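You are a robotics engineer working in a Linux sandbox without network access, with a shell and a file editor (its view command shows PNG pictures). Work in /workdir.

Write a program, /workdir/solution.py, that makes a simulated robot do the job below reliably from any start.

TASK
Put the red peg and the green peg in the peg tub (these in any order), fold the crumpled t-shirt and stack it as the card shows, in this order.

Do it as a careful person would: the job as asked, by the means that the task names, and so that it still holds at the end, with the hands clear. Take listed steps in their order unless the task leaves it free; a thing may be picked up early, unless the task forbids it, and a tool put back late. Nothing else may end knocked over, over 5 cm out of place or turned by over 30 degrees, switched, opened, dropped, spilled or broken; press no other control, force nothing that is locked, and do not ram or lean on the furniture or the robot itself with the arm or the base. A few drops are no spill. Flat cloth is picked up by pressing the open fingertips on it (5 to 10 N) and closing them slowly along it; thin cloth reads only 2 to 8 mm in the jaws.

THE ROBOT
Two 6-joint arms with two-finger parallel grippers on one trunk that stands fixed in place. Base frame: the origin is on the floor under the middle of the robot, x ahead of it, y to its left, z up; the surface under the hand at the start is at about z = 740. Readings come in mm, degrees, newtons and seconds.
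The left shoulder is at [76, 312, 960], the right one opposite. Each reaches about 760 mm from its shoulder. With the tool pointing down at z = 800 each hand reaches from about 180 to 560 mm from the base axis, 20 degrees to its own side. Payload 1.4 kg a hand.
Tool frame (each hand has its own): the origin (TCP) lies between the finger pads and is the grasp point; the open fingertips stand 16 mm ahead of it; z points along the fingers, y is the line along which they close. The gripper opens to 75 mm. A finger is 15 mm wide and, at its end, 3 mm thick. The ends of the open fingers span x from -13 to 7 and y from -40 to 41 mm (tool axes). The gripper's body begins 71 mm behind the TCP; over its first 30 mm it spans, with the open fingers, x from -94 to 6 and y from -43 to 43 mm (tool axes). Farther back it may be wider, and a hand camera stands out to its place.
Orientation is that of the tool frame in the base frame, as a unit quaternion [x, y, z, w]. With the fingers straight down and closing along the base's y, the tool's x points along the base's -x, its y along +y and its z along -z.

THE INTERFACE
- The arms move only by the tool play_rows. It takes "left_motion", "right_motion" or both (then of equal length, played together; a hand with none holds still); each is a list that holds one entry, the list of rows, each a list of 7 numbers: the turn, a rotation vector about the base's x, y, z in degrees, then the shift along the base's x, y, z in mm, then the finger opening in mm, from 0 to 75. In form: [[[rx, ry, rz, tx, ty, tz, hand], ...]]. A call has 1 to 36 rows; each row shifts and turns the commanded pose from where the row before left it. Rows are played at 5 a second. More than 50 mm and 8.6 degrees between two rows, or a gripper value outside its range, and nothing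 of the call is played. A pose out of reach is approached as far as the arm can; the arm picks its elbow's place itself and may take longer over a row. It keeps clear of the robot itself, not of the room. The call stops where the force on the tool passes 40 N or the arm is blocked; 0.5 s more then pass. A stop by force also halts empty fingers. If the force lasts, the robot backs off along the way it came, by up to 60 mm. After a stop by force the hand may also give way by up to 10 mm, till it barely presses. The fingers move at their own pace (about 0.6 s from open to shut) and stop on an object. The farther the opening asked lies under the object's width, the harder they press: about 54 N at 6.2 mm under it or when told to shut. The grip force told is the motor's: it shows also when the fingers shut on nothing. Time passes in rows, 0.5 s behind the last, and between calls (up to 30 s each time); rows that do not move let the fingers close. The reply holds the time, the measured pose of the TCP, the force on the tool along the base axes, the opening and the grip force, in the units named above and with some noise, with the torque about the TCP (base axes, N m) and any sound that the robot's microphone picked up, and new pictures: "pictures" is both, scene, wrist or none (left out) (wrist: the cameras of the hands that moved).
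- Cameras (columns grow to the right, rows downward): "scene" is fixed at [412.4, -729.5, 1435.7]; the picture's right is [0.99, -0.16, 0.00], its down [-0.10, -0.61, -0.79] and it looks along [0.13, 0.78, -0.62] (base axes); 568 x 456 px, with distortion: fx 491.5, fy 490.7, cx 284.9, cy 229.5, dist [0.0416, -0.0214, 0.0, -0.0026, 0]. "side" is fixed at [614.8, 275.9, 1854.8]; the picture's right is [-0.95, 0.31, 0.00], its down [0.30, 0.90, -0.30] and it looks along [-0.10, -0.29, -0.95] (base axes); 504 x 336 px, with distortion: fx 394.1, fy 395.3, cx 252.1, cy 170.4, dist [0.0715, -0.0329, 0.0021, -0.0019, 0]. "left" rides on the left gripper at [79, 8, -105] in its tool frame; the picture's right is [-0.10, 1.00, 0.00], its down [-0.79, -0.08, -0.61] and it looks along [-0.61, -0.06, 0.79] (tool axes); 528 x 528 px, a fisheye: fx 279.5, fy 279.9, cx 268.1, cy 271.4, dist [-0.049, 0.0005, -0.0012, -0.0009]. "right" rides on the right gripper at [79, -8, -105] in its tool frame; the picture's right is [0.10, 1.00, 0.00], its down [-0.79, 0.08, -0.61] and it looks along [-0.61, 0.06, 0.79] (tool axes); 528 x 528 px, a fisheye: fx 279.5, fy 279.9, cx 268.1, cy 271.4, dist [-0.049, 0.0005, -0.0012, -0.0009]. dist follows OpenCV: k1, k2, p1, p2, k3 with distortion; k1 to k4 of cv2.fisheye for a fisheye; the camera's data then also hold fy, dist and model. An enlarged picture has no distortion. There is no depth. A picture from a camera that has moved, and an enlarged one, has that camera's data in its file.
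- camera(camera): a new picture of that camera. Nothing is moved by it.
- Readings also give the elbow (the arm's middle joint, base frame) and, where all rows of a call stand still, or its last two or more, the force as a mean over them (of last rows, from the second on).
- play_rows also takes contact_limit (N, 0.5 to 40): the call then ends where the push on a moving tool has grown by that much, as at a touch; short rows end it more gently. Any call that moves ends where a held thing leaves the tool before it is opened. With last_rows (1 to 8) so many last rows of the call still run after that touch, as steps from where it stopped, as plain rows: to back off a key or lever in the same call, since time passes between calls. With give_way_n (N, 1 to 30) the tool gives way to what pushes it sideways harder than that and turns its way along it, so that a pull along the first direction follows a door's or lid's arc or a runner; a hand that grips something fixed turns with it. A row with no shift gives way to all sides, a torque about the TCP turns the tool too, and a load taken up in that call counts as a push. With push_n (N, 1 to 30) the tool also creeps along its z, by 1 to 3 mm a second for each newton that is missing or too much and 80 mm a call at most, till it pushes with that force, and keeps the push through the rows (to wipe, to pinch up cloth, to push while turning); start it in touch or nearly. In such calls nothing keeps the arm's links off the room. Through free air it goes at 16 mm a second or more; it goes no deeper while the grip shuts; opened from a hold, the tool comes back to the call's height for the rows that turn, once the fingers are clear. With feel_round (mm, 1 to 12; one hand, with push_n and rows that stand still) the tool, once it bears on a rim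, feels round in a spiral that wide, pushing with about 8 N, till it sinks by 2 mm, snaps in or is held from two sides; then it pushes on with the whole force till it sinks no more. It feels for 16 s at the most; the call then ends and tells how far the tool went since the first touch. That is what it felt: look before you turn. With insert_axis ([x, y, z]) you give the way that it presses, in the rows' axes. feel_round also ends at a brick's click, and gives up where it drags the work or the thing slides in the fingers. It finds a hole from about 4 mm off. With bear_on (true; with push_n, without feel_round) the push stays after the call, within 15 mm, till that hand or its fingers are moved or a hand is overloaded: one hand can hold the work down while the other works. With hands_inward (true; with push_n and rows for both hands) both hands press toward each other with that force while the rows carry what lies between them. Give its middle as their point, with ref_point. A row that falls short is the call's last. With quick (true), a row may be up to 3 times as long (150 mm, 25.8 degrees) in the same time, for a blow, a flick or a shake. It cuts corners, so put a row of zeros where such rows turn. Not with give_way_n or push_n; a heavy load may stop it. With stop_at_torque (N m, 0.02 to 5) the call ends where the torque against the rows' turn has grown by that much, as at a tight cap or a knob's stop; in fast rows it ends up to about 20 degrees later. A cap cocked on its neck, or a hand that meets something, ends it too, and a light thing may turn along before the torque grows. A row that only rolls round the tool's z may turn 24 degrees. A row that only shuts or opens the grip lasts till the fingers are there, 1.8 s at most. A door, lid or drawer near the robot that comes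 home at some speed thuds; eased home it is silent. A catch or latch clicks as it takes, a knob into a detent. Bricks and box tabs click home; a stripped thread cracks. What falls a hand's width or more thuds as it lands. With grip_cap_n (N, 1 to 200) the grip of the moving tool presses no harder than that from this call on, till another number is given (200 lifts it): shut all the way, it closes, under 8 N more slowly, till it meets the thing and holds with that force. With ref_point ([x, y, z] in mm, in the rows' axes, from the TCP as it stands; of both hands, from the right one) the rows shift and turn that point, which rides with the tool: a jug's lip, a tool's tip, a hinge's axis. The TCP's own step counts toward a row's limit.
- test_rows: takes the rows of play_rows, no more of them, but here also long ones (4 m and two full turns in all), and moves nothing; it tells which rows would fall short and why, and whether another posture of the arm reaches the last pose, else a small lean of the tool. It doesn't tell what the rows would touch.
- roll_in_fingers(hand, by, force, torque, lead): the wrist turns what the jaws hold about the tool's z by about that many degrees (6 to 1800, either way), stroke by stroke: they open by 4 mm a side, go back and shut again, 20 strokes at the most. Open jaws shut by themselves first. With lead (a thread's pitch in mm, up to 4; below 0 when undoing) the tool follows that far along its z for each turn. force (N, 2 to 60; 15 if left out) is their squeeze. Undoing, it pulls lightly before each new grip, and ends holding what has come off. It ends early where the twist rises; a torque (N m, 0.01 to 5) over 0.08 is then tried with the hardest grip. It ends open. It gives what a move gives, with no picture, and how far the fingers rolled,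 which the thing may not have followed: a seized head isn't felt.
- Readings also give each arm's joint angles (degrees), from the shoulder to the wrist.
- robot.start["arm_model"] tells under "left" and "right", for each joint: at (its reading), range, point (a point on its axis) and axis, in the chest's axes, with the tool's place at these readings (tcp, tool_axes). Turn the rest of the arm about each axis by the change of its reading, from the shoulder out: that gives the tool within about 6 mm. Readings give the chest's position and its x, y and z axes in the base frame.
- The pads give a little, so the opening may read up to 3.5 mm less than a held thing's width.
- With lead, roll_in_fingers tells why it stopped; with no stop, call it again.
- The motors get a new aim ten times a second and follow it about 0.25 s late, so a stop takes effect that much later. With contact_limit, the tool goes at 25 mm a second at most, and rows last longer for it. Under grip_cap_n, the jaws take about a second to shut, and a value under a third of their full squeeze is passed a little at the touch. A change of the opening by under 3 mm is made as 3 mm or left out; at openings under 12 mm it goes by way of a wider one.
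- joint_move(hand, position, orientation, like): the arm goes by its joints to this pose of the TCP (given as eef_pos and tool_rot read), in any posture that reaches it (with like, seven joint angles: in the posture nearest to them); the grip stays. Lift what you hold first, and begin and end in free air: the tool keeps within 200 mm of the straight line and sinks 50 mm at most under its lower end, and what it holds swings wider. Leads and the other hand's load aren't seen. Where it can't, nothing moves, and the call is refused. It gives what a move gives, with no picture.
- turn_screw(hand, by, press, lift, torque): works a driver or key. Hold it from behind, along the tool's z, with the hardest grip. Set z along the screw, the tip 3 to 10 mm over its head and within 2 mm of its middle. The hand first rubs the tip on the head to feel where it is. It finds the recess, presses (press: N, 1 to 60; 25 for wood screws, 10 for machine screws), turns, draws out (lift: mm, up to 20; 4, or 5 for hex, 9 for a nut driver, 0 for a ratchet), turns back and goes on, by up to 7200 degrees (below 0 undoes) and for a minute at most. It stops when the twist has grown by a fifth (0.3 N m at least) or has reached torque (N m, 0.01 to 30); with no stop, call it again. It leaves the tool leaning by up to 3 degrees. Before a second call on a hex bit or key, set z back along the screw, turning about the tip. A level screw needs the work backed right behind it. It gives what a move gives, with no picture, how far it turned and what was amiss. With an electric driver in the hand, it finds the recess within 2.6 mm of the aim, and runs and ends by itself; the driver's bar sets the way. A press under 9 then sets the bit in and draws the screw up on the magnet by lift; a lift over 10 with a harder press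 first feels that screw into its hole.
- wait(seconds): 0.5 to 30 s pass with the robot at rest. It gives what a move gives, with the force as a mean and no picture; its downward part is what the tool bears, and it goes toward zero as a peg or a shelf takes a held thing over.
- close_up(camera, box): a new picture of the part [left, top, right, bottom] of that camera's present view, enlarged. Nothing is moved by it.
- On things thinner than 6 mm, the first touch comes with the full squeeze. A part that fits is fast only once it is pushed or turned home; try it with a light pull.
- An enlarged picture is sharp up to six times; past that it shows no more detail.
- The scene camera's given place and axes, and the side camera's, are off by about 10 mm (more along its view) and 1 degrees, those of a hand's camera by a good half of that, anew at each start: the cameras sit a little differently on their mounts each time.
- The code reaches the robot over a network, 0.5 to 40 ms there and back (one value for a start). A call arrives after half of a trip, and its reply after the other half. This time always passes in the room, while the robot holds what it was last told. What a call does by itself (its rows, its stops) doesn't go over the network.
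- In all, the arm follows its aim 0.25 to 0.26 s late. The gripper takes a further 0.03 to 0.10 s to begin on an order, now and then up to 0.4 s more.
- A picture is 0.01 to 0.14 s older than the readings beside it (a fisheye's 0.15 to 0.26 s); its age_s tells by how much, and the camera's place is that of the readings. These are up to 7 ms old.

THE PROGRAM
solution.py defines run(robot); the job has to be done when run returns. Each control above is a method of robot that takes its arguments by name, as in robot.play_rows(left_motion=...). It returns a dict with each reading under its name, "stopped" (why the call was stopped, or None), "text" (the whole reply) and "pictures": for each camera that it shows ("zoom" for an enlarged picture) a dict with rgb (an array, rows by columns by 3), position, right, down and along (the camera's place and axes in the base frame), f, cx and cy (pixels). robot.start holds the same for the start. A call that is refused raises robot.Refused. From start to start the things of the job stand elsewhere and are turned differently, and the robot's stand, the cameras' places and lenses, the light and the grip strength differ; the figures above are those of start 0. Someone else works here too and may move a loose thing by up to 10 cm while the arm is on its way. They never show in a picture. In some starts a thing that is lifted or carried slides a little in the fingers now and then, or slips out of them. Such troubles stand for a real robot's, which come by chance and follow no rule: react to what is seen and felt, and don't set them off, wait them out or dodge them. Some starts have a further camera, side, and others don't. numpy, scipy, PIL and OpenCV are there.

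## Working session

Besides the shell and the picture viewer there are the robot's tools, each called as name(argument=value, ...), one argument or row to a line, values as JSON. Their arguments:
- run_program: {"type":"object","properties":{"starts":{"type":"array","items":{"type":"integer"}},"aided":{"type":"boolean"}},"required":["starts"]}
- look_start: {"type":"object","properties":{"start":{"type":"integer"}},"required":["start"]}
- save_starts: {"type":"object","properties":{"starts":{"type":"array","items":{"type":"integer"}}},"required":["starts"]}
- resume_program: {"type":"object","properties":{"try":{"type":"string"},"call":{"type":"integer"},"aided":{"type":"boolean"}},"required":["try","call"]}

Start 0 reads:
time_s: 0.0
left_eef_pos: [252.9, 479.5, 976.0]
left_tool_rot: [-0.002, 1.0, 0.007, -0.002]
left_force: [-0.2, 1.0, 0.5]
left_moment: [0.04, 0.03, 0.0]
left_grip_width: 75.0
left_finger_force: 0.1
left_joint angles: [-36.7, 5.1, 0.0, 100.2, 74.3, 90.8, -36.6]
left_elbow: [95.2, 325.8, 1223.0]
right_eef_pos: [318.0, -101.3, 976.3]
right_tool_rot: [-0.003, 1.0, -0.002, 0.0]
right_force: [0.3, 0.0, 0.4]
right_moment: [-0.01, 0.01, -0.01]
right_grip_width: 75.0
right_finger_force: 0.0
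right_joint angles: [33.4, 20.0, 0.0, 81.9, 78.3, 90.2, 33.2]
right_elbow: [152.0, -239.0, 1207.9]
chest position: [-0.1, 0.0, 960.0]
chest axes: [[1.0, 0.0, 0.0], [0.0, 1.0, 0.0], [0.0, 0.0, 1.0]]
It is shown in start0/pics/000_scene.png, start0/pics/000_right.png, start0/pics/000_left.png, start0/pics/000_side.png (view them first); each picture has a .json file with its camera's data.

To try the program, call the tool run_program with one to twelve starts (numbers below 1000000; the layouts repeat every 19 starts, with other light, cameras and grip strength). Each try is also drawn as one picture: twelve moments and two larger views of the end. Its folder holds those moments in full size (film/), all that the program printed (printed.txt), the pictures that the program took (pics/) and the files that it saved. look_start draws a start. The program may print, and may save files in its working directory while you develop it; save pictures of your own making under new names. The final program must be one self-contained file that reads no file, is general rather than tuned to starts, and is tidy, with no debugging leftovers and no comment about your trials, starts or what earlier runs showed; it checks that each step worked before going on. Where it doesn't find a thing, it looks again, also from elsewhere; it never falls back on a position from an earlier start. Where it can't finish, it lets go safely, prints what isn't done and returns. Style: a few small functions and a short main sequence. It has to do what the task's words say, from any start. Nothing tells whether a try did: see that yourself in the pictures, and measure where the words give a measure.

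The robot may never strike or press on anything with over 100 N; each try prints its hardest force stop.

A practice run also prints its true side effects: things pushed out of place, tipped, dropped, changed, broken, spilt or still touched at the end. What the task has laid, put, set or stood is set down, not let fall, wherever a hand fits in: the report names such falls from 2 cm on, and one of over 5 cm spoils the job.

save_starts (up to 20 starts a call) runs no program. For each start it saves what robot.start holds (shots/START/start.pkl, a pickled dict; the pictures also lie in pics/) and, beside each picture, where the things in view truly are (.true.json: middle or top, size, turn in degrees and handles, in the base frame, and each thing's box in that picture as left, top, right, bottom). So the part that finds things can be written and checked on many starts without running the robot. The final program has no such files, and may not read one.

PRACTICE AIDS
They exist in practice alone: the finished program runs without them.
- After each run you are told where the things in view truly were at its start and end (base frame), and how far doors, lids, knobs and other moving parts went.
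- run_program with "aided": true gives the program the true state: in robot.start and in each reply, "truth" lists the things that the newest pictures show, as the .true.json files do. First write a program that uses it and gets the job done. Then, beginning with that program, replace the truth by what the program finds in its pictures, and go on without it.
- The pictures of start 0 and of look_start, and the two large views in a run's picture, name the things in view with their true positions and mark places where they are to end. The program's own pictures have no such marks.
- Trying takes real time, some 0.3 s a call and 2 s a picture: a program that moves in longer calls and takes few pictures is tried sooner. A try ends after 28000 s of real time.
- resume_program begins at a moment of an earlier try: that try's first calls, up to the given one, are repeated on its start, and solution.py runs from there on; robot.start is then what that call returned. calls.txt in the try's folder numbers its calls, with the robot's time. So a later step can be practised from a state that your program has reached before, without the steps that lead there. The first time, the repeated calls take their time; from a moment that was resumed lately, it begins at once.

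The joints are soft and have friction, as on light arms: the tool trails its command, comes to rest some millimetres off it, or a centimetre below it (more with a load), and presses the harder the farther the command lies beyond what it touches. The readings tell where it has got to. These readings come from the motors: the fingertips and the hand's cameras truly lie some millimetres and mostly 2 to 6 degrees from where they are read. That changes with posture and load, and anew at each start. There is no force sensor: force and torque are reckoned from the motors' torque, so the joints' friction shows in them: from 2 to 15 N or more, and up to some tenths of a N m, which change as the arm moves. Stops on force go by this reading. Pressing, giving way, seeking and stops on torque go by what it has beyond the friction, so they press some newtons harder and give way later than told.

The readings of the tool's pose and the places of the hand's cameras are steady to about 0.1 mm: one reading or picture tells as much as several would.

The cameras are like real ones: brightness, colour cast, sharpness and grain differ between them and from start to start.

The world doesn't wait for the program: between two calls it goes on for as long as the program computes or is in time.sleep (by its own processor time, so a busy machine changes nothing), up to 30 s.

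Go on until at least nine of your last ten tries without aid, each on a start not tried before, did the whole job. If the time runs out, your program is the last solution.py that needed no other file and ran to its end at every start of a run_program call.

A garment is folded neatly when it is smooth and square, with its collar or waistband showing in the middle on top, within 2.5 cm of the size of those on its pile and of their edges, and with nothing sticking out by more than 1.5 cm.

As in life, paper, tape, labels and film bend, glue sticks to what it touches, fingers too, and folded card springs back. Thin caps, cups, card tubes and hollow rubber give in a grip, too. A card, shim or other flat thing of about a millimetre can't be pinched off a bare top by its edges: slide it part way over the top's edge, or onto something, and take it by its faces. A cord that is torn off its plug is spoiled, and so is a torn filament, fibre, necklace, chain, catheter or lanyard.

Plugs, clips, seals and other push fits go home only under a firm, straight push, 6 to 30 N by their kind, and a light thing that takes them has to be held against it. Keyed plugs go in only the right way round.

```bash
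cd /workdir; ls -laR . | head -50; nproc; free -g; python3 -c "import numpy, scipy, cv2, PIL; print(numpy.__version__, scipy.__version__, cv2.__version__, PIL.__version__)"; python3 --version; pip list 2>/dev/null
```

```text
.:
total 16
drwxr-xr-x  4 agent agent 4096 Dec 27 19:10 .
drwxr-xr-x 22 root  root  4096 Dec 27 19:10 ..
drwxr-xr-x  2 agent agent 4096 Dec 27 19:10 pics
drwxr-xr-x  3 agent agent 4096 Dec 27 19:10 start0

./pics:
total 8
drwxr-xr-x 2 agent agent 4096 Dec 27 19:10 .
drwxr-xr-x 4 agent agent 4096 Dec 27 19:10 ..

./start0:
total 12
drwxr-xr-x 3 agent agent 4096 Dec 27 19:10 .
drwxr-xr-x 4 agent agent 4096 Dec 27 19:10 ..
drwxr-xr-x 2 agent agent 4096 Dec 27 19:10 pics

./start0/pics:
total 1352
drwxr-xr-x 2 agent agent   4096 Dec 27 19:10 .
drwxr-xr-x 3 agent agent   4096 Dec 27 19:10 ..
-rw-r--r-- 1 agent agent    272 Jan  1  1970 000_left.json
-rw-r--r-- 1 agent agent 387121 Jan  1  1970 000_left.png
-rw-r--r-- 1 agent agent    275 Jan  1  1970 000_right.json
-rw-r--r-- 1 agent agent 394613 Jan  1  1970 000_right.png
-rw-r--r-- 1 agent agent    270 Jan  1  1970 000_scene.json
-rw-r--r-- 1 agent agent 308766 Jan  1  1970 000_scene.png
-rw-r--r-- 1 agent agent    274 Jan  1  1970 000_side.json
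-rw-r--r-- 1 agent agent 262086 Jan  1  1970 000_side.png
2
               total        used        free      shared  buff/cache   available
Mem:               3           0           3           0           0           3
Swap:              0           0           0
2.3.5 1.16.1 4.12.0 12.3.0
Python 3.13.15
```

View /workdir/start0/pics/000_scene.png

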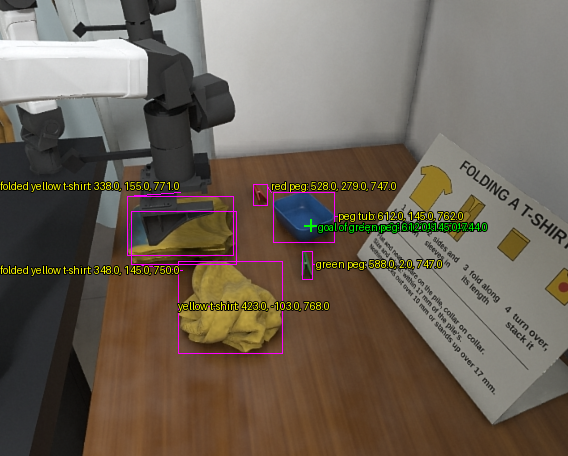

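View /workdir/start0/pics/000_side.png

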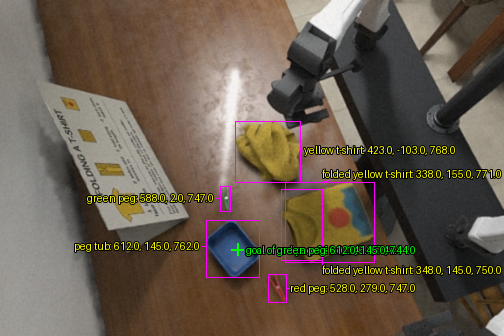

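View /workdir/start0/pics/000_left.png

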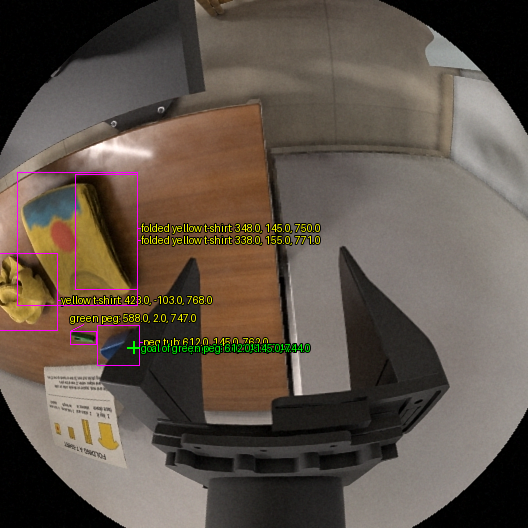

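View /workdir/start0/pics/000_right.png

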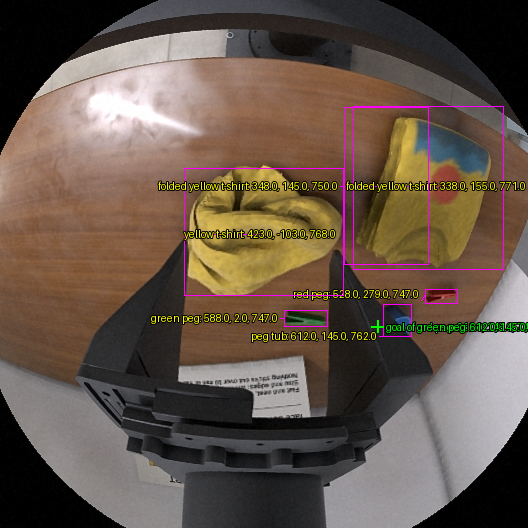

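save_starts(
  starts=[0,1,2,3,4,5,6,7,8,9,10,11,12,13,14,15,16,17,18],
)

```text
shots/0: start.pkl, pics/000_scene.true.json, pics/000_right.true.json, pics/000_left.true.json, pics/000_side.true.json
shots/1: start.pkl, pics/000_scene.true.json, pics/000_right.true.json, pics/000_left.true.json, pics/000_side.true.json
shots/2: start.pkl, pics/000_scene.true.json, pics/000_right.true.json, pics/000_left.true.json, pics/000_side.true.json
shots/3: start.pkl, pics/000_scene.true.json, pics/000_right.true.json, pics/000_left.true.json, pics/000_side.true.json
shots/4: start.pkl, pics/000_scene.true.json, pics/000_right.true.json, pics/000_left.true.json, pics/000_side.true.json
shots/5: start.pkl, pics/000_scene.true.json, pics/000_right.true.json, pics/000_left.true.json, pics/000_side.true.json
shots/6: start.pkl, pics/000_scene.true.json, pics/000_right.true.json, pics/000_left.true.json, pics/000_side.true.json
shots/7: start.pkl, pics/000_scene.true.json, pics/000_right.true.json, pics/000_left.true.json, pics/000_side.true.json
shots/8: start.pkl, pics/000_scene.true.json, pics/000_right.true.json, pics/000_left.true.json, pics/000_side.true.json
shots/9: start.pkl, pics/000_scene.true.json, pics/000_right.true.json, pics/000_left.true.json, pics/000_side.true.json
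shots/10: start.pkl, pics/000_scene.true.json, pics/000_right.true.json, pics/000_left.true.json, pics/000_side.true.json
shots/11: start.pkl, pics/000_scene.true.json, pics/000_right.true.json, pics/000_left.true.json, pics/000_side.true.json
shots/12: start.pkl, pics/000_scene.true.json, pics/000_right.true.json, pics/000_left.true.json, pics/000_side.true.json
shots/13: start.pkl, pics/000_scene.true.json, pics/000_right.true.json, pics/000_left.true.json, pics/000_side.true.json
shots/14: start.pkl, pics/000_scene.true.json, pics/000_right.true.json, pics/000_left.true.json, pics/000_side.true.json
shots/15: start.pkl, pics/000_scene.true.json, pics/000_right.true.json, pics/000_left.true.json, pics/000_side.true.json
shots/16: start.pkl, pics/000_scene.true.json, pics/000_right.true.json, pics/000_left.true.json, pics/000_side.true.json
shots/17: start.pkl, pics/000_scene.true.json, pics/000_right.true.json, pics/000_left.true.json, pics/000_side.true.json
shots/18: start.pkl, pics/000_scene.true.json, pics/000_right.true.json, pics/000_left.true.json, pics/000_side.true.json
```

```bash
cd /workdir; cat start0/pics/*.json; ls -R shots | head -40
```

```text
{"position": [173.8, 484.8, 1080.7], "right": [0.0935, 0.9955, 0.0143], "down": [0.7888, -0.0829, 0.609], "along": [0.6074, -0.0457, -0.7931], "f": 279.5, "cx": 268.1, "cy": 271.4, "fy": 279.9, "dist": [-0.049, 0.0005, -0.0012, -0.0009], "model": "fisheye", "age_s": 0.19}{"position": [239.2, -109.9, 1080.6], "right": [-0.1037, 0.9947, -0.0038], "down": [0.7858, 0.0843, 0.6126], "along": [0.6097, 0.0605, -0.7903], "f": 279.5, "cx": 268.1, "cy": 271.4, "fy": 279.9, "dist": [-0.049, 0.0005, -0.0012, -0.0009], "model": "fisheye", "age_s": 0.234}{"position": [412.4, -729.5, 1435.7], "right": [0.9871, -0.1598, 0.0],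 "down": [-0.0988, -0.6101, -0.7862], "along": [0.1257, 0.776, -0.618], "f": 491.5, "cx": 284.9, "cy": 229.5, "fy": 490.7, "dist": [0.0416, -0.0214, 0.0, -0.0026, 0], "model": "radial", "age_s": 0.11}{"position": [614.8, 275.9, 1854.8], "right": [-0.9498, 0.313, 0.0], "down": [0.2982, 0.9049, -0.3038], "along": [-0.0951, -0.2886, -0.9527], "f": 394.1, "cx": 252.1, "cy": 170.4, "fy": 395.3, "dist": [0.0715, -0.0329, 0.0021, -0.0019, 0], "model": "radial", "age_s": 0.133}shots:
0
1
10
11
12
13
14
15
16
17
18
2
3
4
5
6
7
8
9

shots/0:
pics
start.pkl

shots/0/pics:
000_left.json
000_left.png
000_left.true.json
000_right.json
000_right.png
000_right.true.json
000_scene.json
000_scene.png
000_scene.true.json
000_side.json
000_side.png
000_side.true.json

shots/1:
```

```bash
cd /workdir; cat shots/0/pics/000_scene.true.json; echo; python3 -c "
import pickle
d=pickle.load(open('shots/0/start.pkl','rb'))
for k,v in d.items():
    if k=='pictures':
        for c,p in v.items(): print(c,{a:(b if a!='rgb' else b.shape) for a,b in p.items()})
    else: print(k,':',v)
"
mkdir -p my; python3 -c "
import cv2,numpy as np
for cam,cols in (('scene',4),('side',4)):
  ims=[]
  for i in range(19):
    im=cv2.imread(f'shots/{i}/pics/000_{cam}.png')
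    print(i,cam,im.shape)
    im=cv2.resize(im,(500,400 if cam=='scene' else 334))
    cv2.putText(im,str(i),(5,25),0,0.9,(0,0,255),2)
    ims.append(im)
  ims.append(ims[0]*0)
  for h in range(2):
    s=ims[h*12:h*12+12]
    cv2.imwrite(f'my/{cam}{h}.png',np.vstack([np.hstack(s[r*4:r*4+4]) for r in range(len(s)//4)]))
"
```

```text
{"time_s": 0.0, "things": [{"name": "red peg", "centre": [528.0, 279.0, 747.0], "size": [72.0, 21.0, 15.0], "yaw": -81.0, "tilt": 0, "foot_top_z": [740.0, 755.0], "box": [253, 184, 267, 205]}, {"name": "peg tub", "top": [612.0, 145.0, 744.0], "size": [112.0, 82.0], "yaw": -69.0}, {"name": "green peg", "centre": [588.0, 2.0, 747.0], "size": [72.0, 21.0, 15.0], "yaw": -97.0, "tilt": 0, "foot_top_z": [740.0, 755.0], "box": [302, 251, 312, 279]}, {"name": "yellow t-shirt", "centre": [423.0, -103.0, 768.0], "corners": [[378.0, 10.0, 777.0], [330.0, -125.0, 749.0], [464.0, -195.0, 769.0], [511.0, -120.0, 763.0]], "top_z": 821.0, "own_corners": [[411.0, -158.0, 741.0], [335.0, -71.0, 742.0], [332.0, -78.0, 742.0], [473.0, -118.0, 741.0]], "lies_open": 0.19, "neck": [469.0, -44.0, 745.0], "box": [178, 261, 282, 353]}, {"name": "folded yellow t-shirt", "centre": [338.0, 155.0, 771.0], "size": [189.0, 229.0, 21.0], "yaw": -91.0, "tilt": 0, "foot_top_z": [761.0, 782.0], "box": [127, 196, 233, 255]}, {"name": "folded yellow t-shirt", "centre": [348.0, 145.0, 750.0], "size": [189.0, 229.0, 21.0], "yaw": -93.0, "tilt": 0, "foot_top_z": [738.0, 762.0], "box": [131, 211, 236, 264]}, {"name": "peg tub", "centre": [612.0, 145.0, 762.0], "size": [130.0, 100.0, 45.0], "yaw": -69.0, "tilt": 0, "foot_top_z": [740.0, 785.0], "box": [273, 192, 334, 242]}]}
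stopped : None
text : time_s: 0.0
left_eef_pos: [252.9, 479.5, 976.0]
left_tool_rot: [-0.002, 1.0, 0.007, -0.002]
left_force: [-0.2, 1.0, 0.5]
left_moment: [0.04, 0.03, 0.0]
left_grip_width: 75.0
left_finger_force: 0.1
left_joint angles: [-36.7, 5.1, 0.0, 100.2, 74.3, 90.8, -36.6]
left_elbow: [95.2, 325.8, 1223.0]
right_eef_pos: [318.0, -101.3, 976.3]
right_tool_rot: [-0.003, 1.0, -0.002, 0.0]
right_force: [0.3, 0.0, 0.4]
right_moment: [-0.01, 0.01, -0.01]
right_grip_width: 75.0
right_finger_force: 0.0
right_joint angles: [33.4, 20.0, 0.0, 81.9, 78.3, 90.2, 33.2]
right_elbow: [152.0, -239.0, 1207.9]
chest position: [-0.1, 0.0, 960.0]
chest axes: [[1.0, 0.0, 0.0], [0.0, 1.0, 0.0], [0.0, 0.0, 1.0]]
time_s : 0.0
left_eef_pos : [252.9, 479.5, 976.0]
left_tool_rot : [-0.002, 1.0, 0.007, -0.002]
left_force : [-0.2, 1.0, 0.5]
left_moment : [0.04, 0.03, 0.0]
left_grip_width : 75.0
left_finger_force : 0.1
left_joint angles : [-36.7, 5.1, 0.0, 100.2, 74.3, 90.8, -36.6]
left_elbow : [95.2, 325.8, 1223.0]
right_eef_pos : [318.0, -101.3, 976.3]
right_tool_rot : [-0.003, 1.0, -0.002, 0.0]
right_force : [0.3, 0.0, 0.4]
right_moment : [-0.01, 0.01, -0.01]
right_grip_width : 75.0
right_finger_force : 0.0
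right_joint angles : [33.4, 20.0, 0.0, 81.9, 78.3, 90.2, 33.2]
right_elbow : [152.0, -239.0, 1207.9]
chest position : [-0.1, 0.0, 960.0]
chest axes : [[1.0, 0.0, 0.0], [0.0, 1.0, 0.0], [0.0, 0.0, 1.0]]
scene {'position': array([ 412.4, -729.5, 1435.7]), 'right': array([ 0.9871, -0.1598,  0.    ]), 'down': array([-0.0988, -0.6101, -0.7862]), 'along': array([ 0.1257,  0.776 , -0.618 ]), 'f': 491.5, 'cx': 284.9, 'cy': 229.5, 'fy': 490.7, 'dist': array([ 0.0416, -0.0214,  0.    , -0.0026,  0.    ]), 'model': 'radial', 'age_s': 0.11, 'rgb': (456, 568, 3)}
right {'position': array([ 239.2, -109.9, 1080.6]), 'right': array([-0.1037,  0.9947, -0.0038]), 'down': array([0.7858, 0.0843, 0.6126]), 'along': array([ 0.6097,  0.0605, -0.7903]), 'f': 279.5, 'cx': 268.1, 'cy': 271.4, 'fy': 279.9, 'dist': array([-0.049 ,  0.0005, -0.0012, -0.0009]), 'model': 'fisheye', 'age_s': 0.234, 'rgb': (528, 528, 3)}
left {'position': array([ 173.8,  484.8, 1080.7]), 'right': array([0.0935, 0.9955, 0.0143]), 'down': array([ 0.7888, -0.0829,  0.609 ]), 'along': array([ 0.6074, -0.0457, -0.7931]), 'f': 279.5, 'cx': 268.1, 'cy': 271.4, 'fy': 279.9, 'dist': array([-0.049 ,  0.0005, -0.0012, -0.0009]), 'model': 'fisheye', 'age_s': 0.19, 'rgb': (528, 528, 3)}
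side {'position': array([ 614.8,  275.9, 1854.8]), 'right': array([-0.9498,  0.313 ,  0.    ]), 'down': array([ 0.2982,  0.9049, -0.3038]), 'along': array([-0.0951, -0.2886, -0.9527]), 'f': 394.1, 'cx': 252.1, 'cy': 170.4, 'fy': 395.3, 'dist': array([ 0.0715, -0.0329,  0.0021, -0.0019,  0.    ]), 'model': 'radial', 'age_s': 0.133, 'rgb': (336, 504, 3)}
arm_model : {'left': {'at': [-36.74, 5.09, 0.0, 100.21, 74.35, 90.8, -36.58], 'range': [[-148.0, 173.0], [-88.0, 118.0], [0.0, 0.0], [2.0, 175.0], [-88.0, 88.0], [2.0, 178.0], [-118.0, 118.0]], 'point': [[60.0, 300.0, -40.9], [76.0, 311.9, 0.0], [76.0, 311.9, 0.0], [94.8, 326.0, 263.0], [296.9, 476.8, 256.2], [328.9, 500.7, 182.4], [297.1, 477.6, 146.9]], 'axis': [[0.0, 0.0, -1.0], [-0.5981, 0.8014, 0.0], [0.0, 0.0, 0.0], [-0.5981, 0.8014, 0.0], [-0.5981, 0.8014, 0.0], [0.8014, 0.5981, 0.0061], [0.0035, -0.0148, 0.9999]], 'slides': [False, False, False, False, False, False, False], 'tcp': [252.7, 479.4, 16.0], 'tool_axes': [[-1.0, -0.0027, 0.0034], [-0.0027, 0.9999, 0.0148], [-0.0035, 0.0148, -0.9999]]}, 'right': {'at': [33.45, 19.96, 0.0, 81.87, 78.28, 90.19, 33.17], 'range': [[-148.0, 173.0], [-88.0, 118.0], [0.0, 0.0], [2.0, 175.0], [-88.0, 88.0], [2.0, 178.0], [-118.0, 118.0]], 'point': [[60.0, -300.0, -40.9], [76.7, -289.0, 0.0], [76.7, -289.0, 0.0], [151.9, -239.3, 248.1], [362.2, -100.3, 256.6], [395.1, -78.7, 182.6], [362.1, -100.6, 147.3]], 'axis': [[0.0, 0.0, 1.0], [-0.5512, 0.8344, 0.0], [0.0, 0.0, 0.0], [-0.5512, 0.8344, 0.0], [-0.5512, 0.8344, 0.0], [-0.8344, -0.5512, 0.002], [0.0002, -0.0038, -1.0]], 'slides': [False, False, False, False, False, False, False], 'tcp': [318.1, -101.3, 16.3], 'tool_axes': [[-1.0, -0.0048, -0.0002], [-0.0048, 1.0, -0.0038], [0.0002, -0.0038, -1.0]]}}
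0 scene (456, 568, 3)
1 scene (456, 568, 3)
2 scene (456, 568, 3)
3 scene (456, 568, 3)
4 scene (456, 568, 3)
5 scene (456, 568, 3)
6 scene (456, 568, 3)
7 scene (456, 568, 3)
8 scene (456, 568, 3)
9 scene (456, 568, 3)
10 scene (456, 568, 3)
11 scene (456, 568, 3)
12 scene (456, 568, 3)
13 scene (456, 568, 3)
14 scene (456, 568, 3)
15 scene (456, 568, 3)
16 scene (456, 568, 3)
17 scene (456, 568, 3)
18 scene (456, 568, 3)
0 side (336, 504, 3)
1 side (336, 504, 3)
2 side (336, 504, 3)
3 side (336, 504, 3)
4 side (336, 504, 3)
5 side (336, 504, 3)
6 side (336, 504, 3)
7 side (336, 504, 3)
8 side (336, 504, 3)
9 side (336, 504, 3)
10 side (336, 504, 3)
11 side (336, 504, 3)
12 side (336, 504, 3)
13 side (336, 504, 3)
14 side (336, 504, 3)
15 side (336, 504, 3)
16 side (336, 504, 3)
17 side (336, 504, 3)
18 side (336, 504, 3)
```

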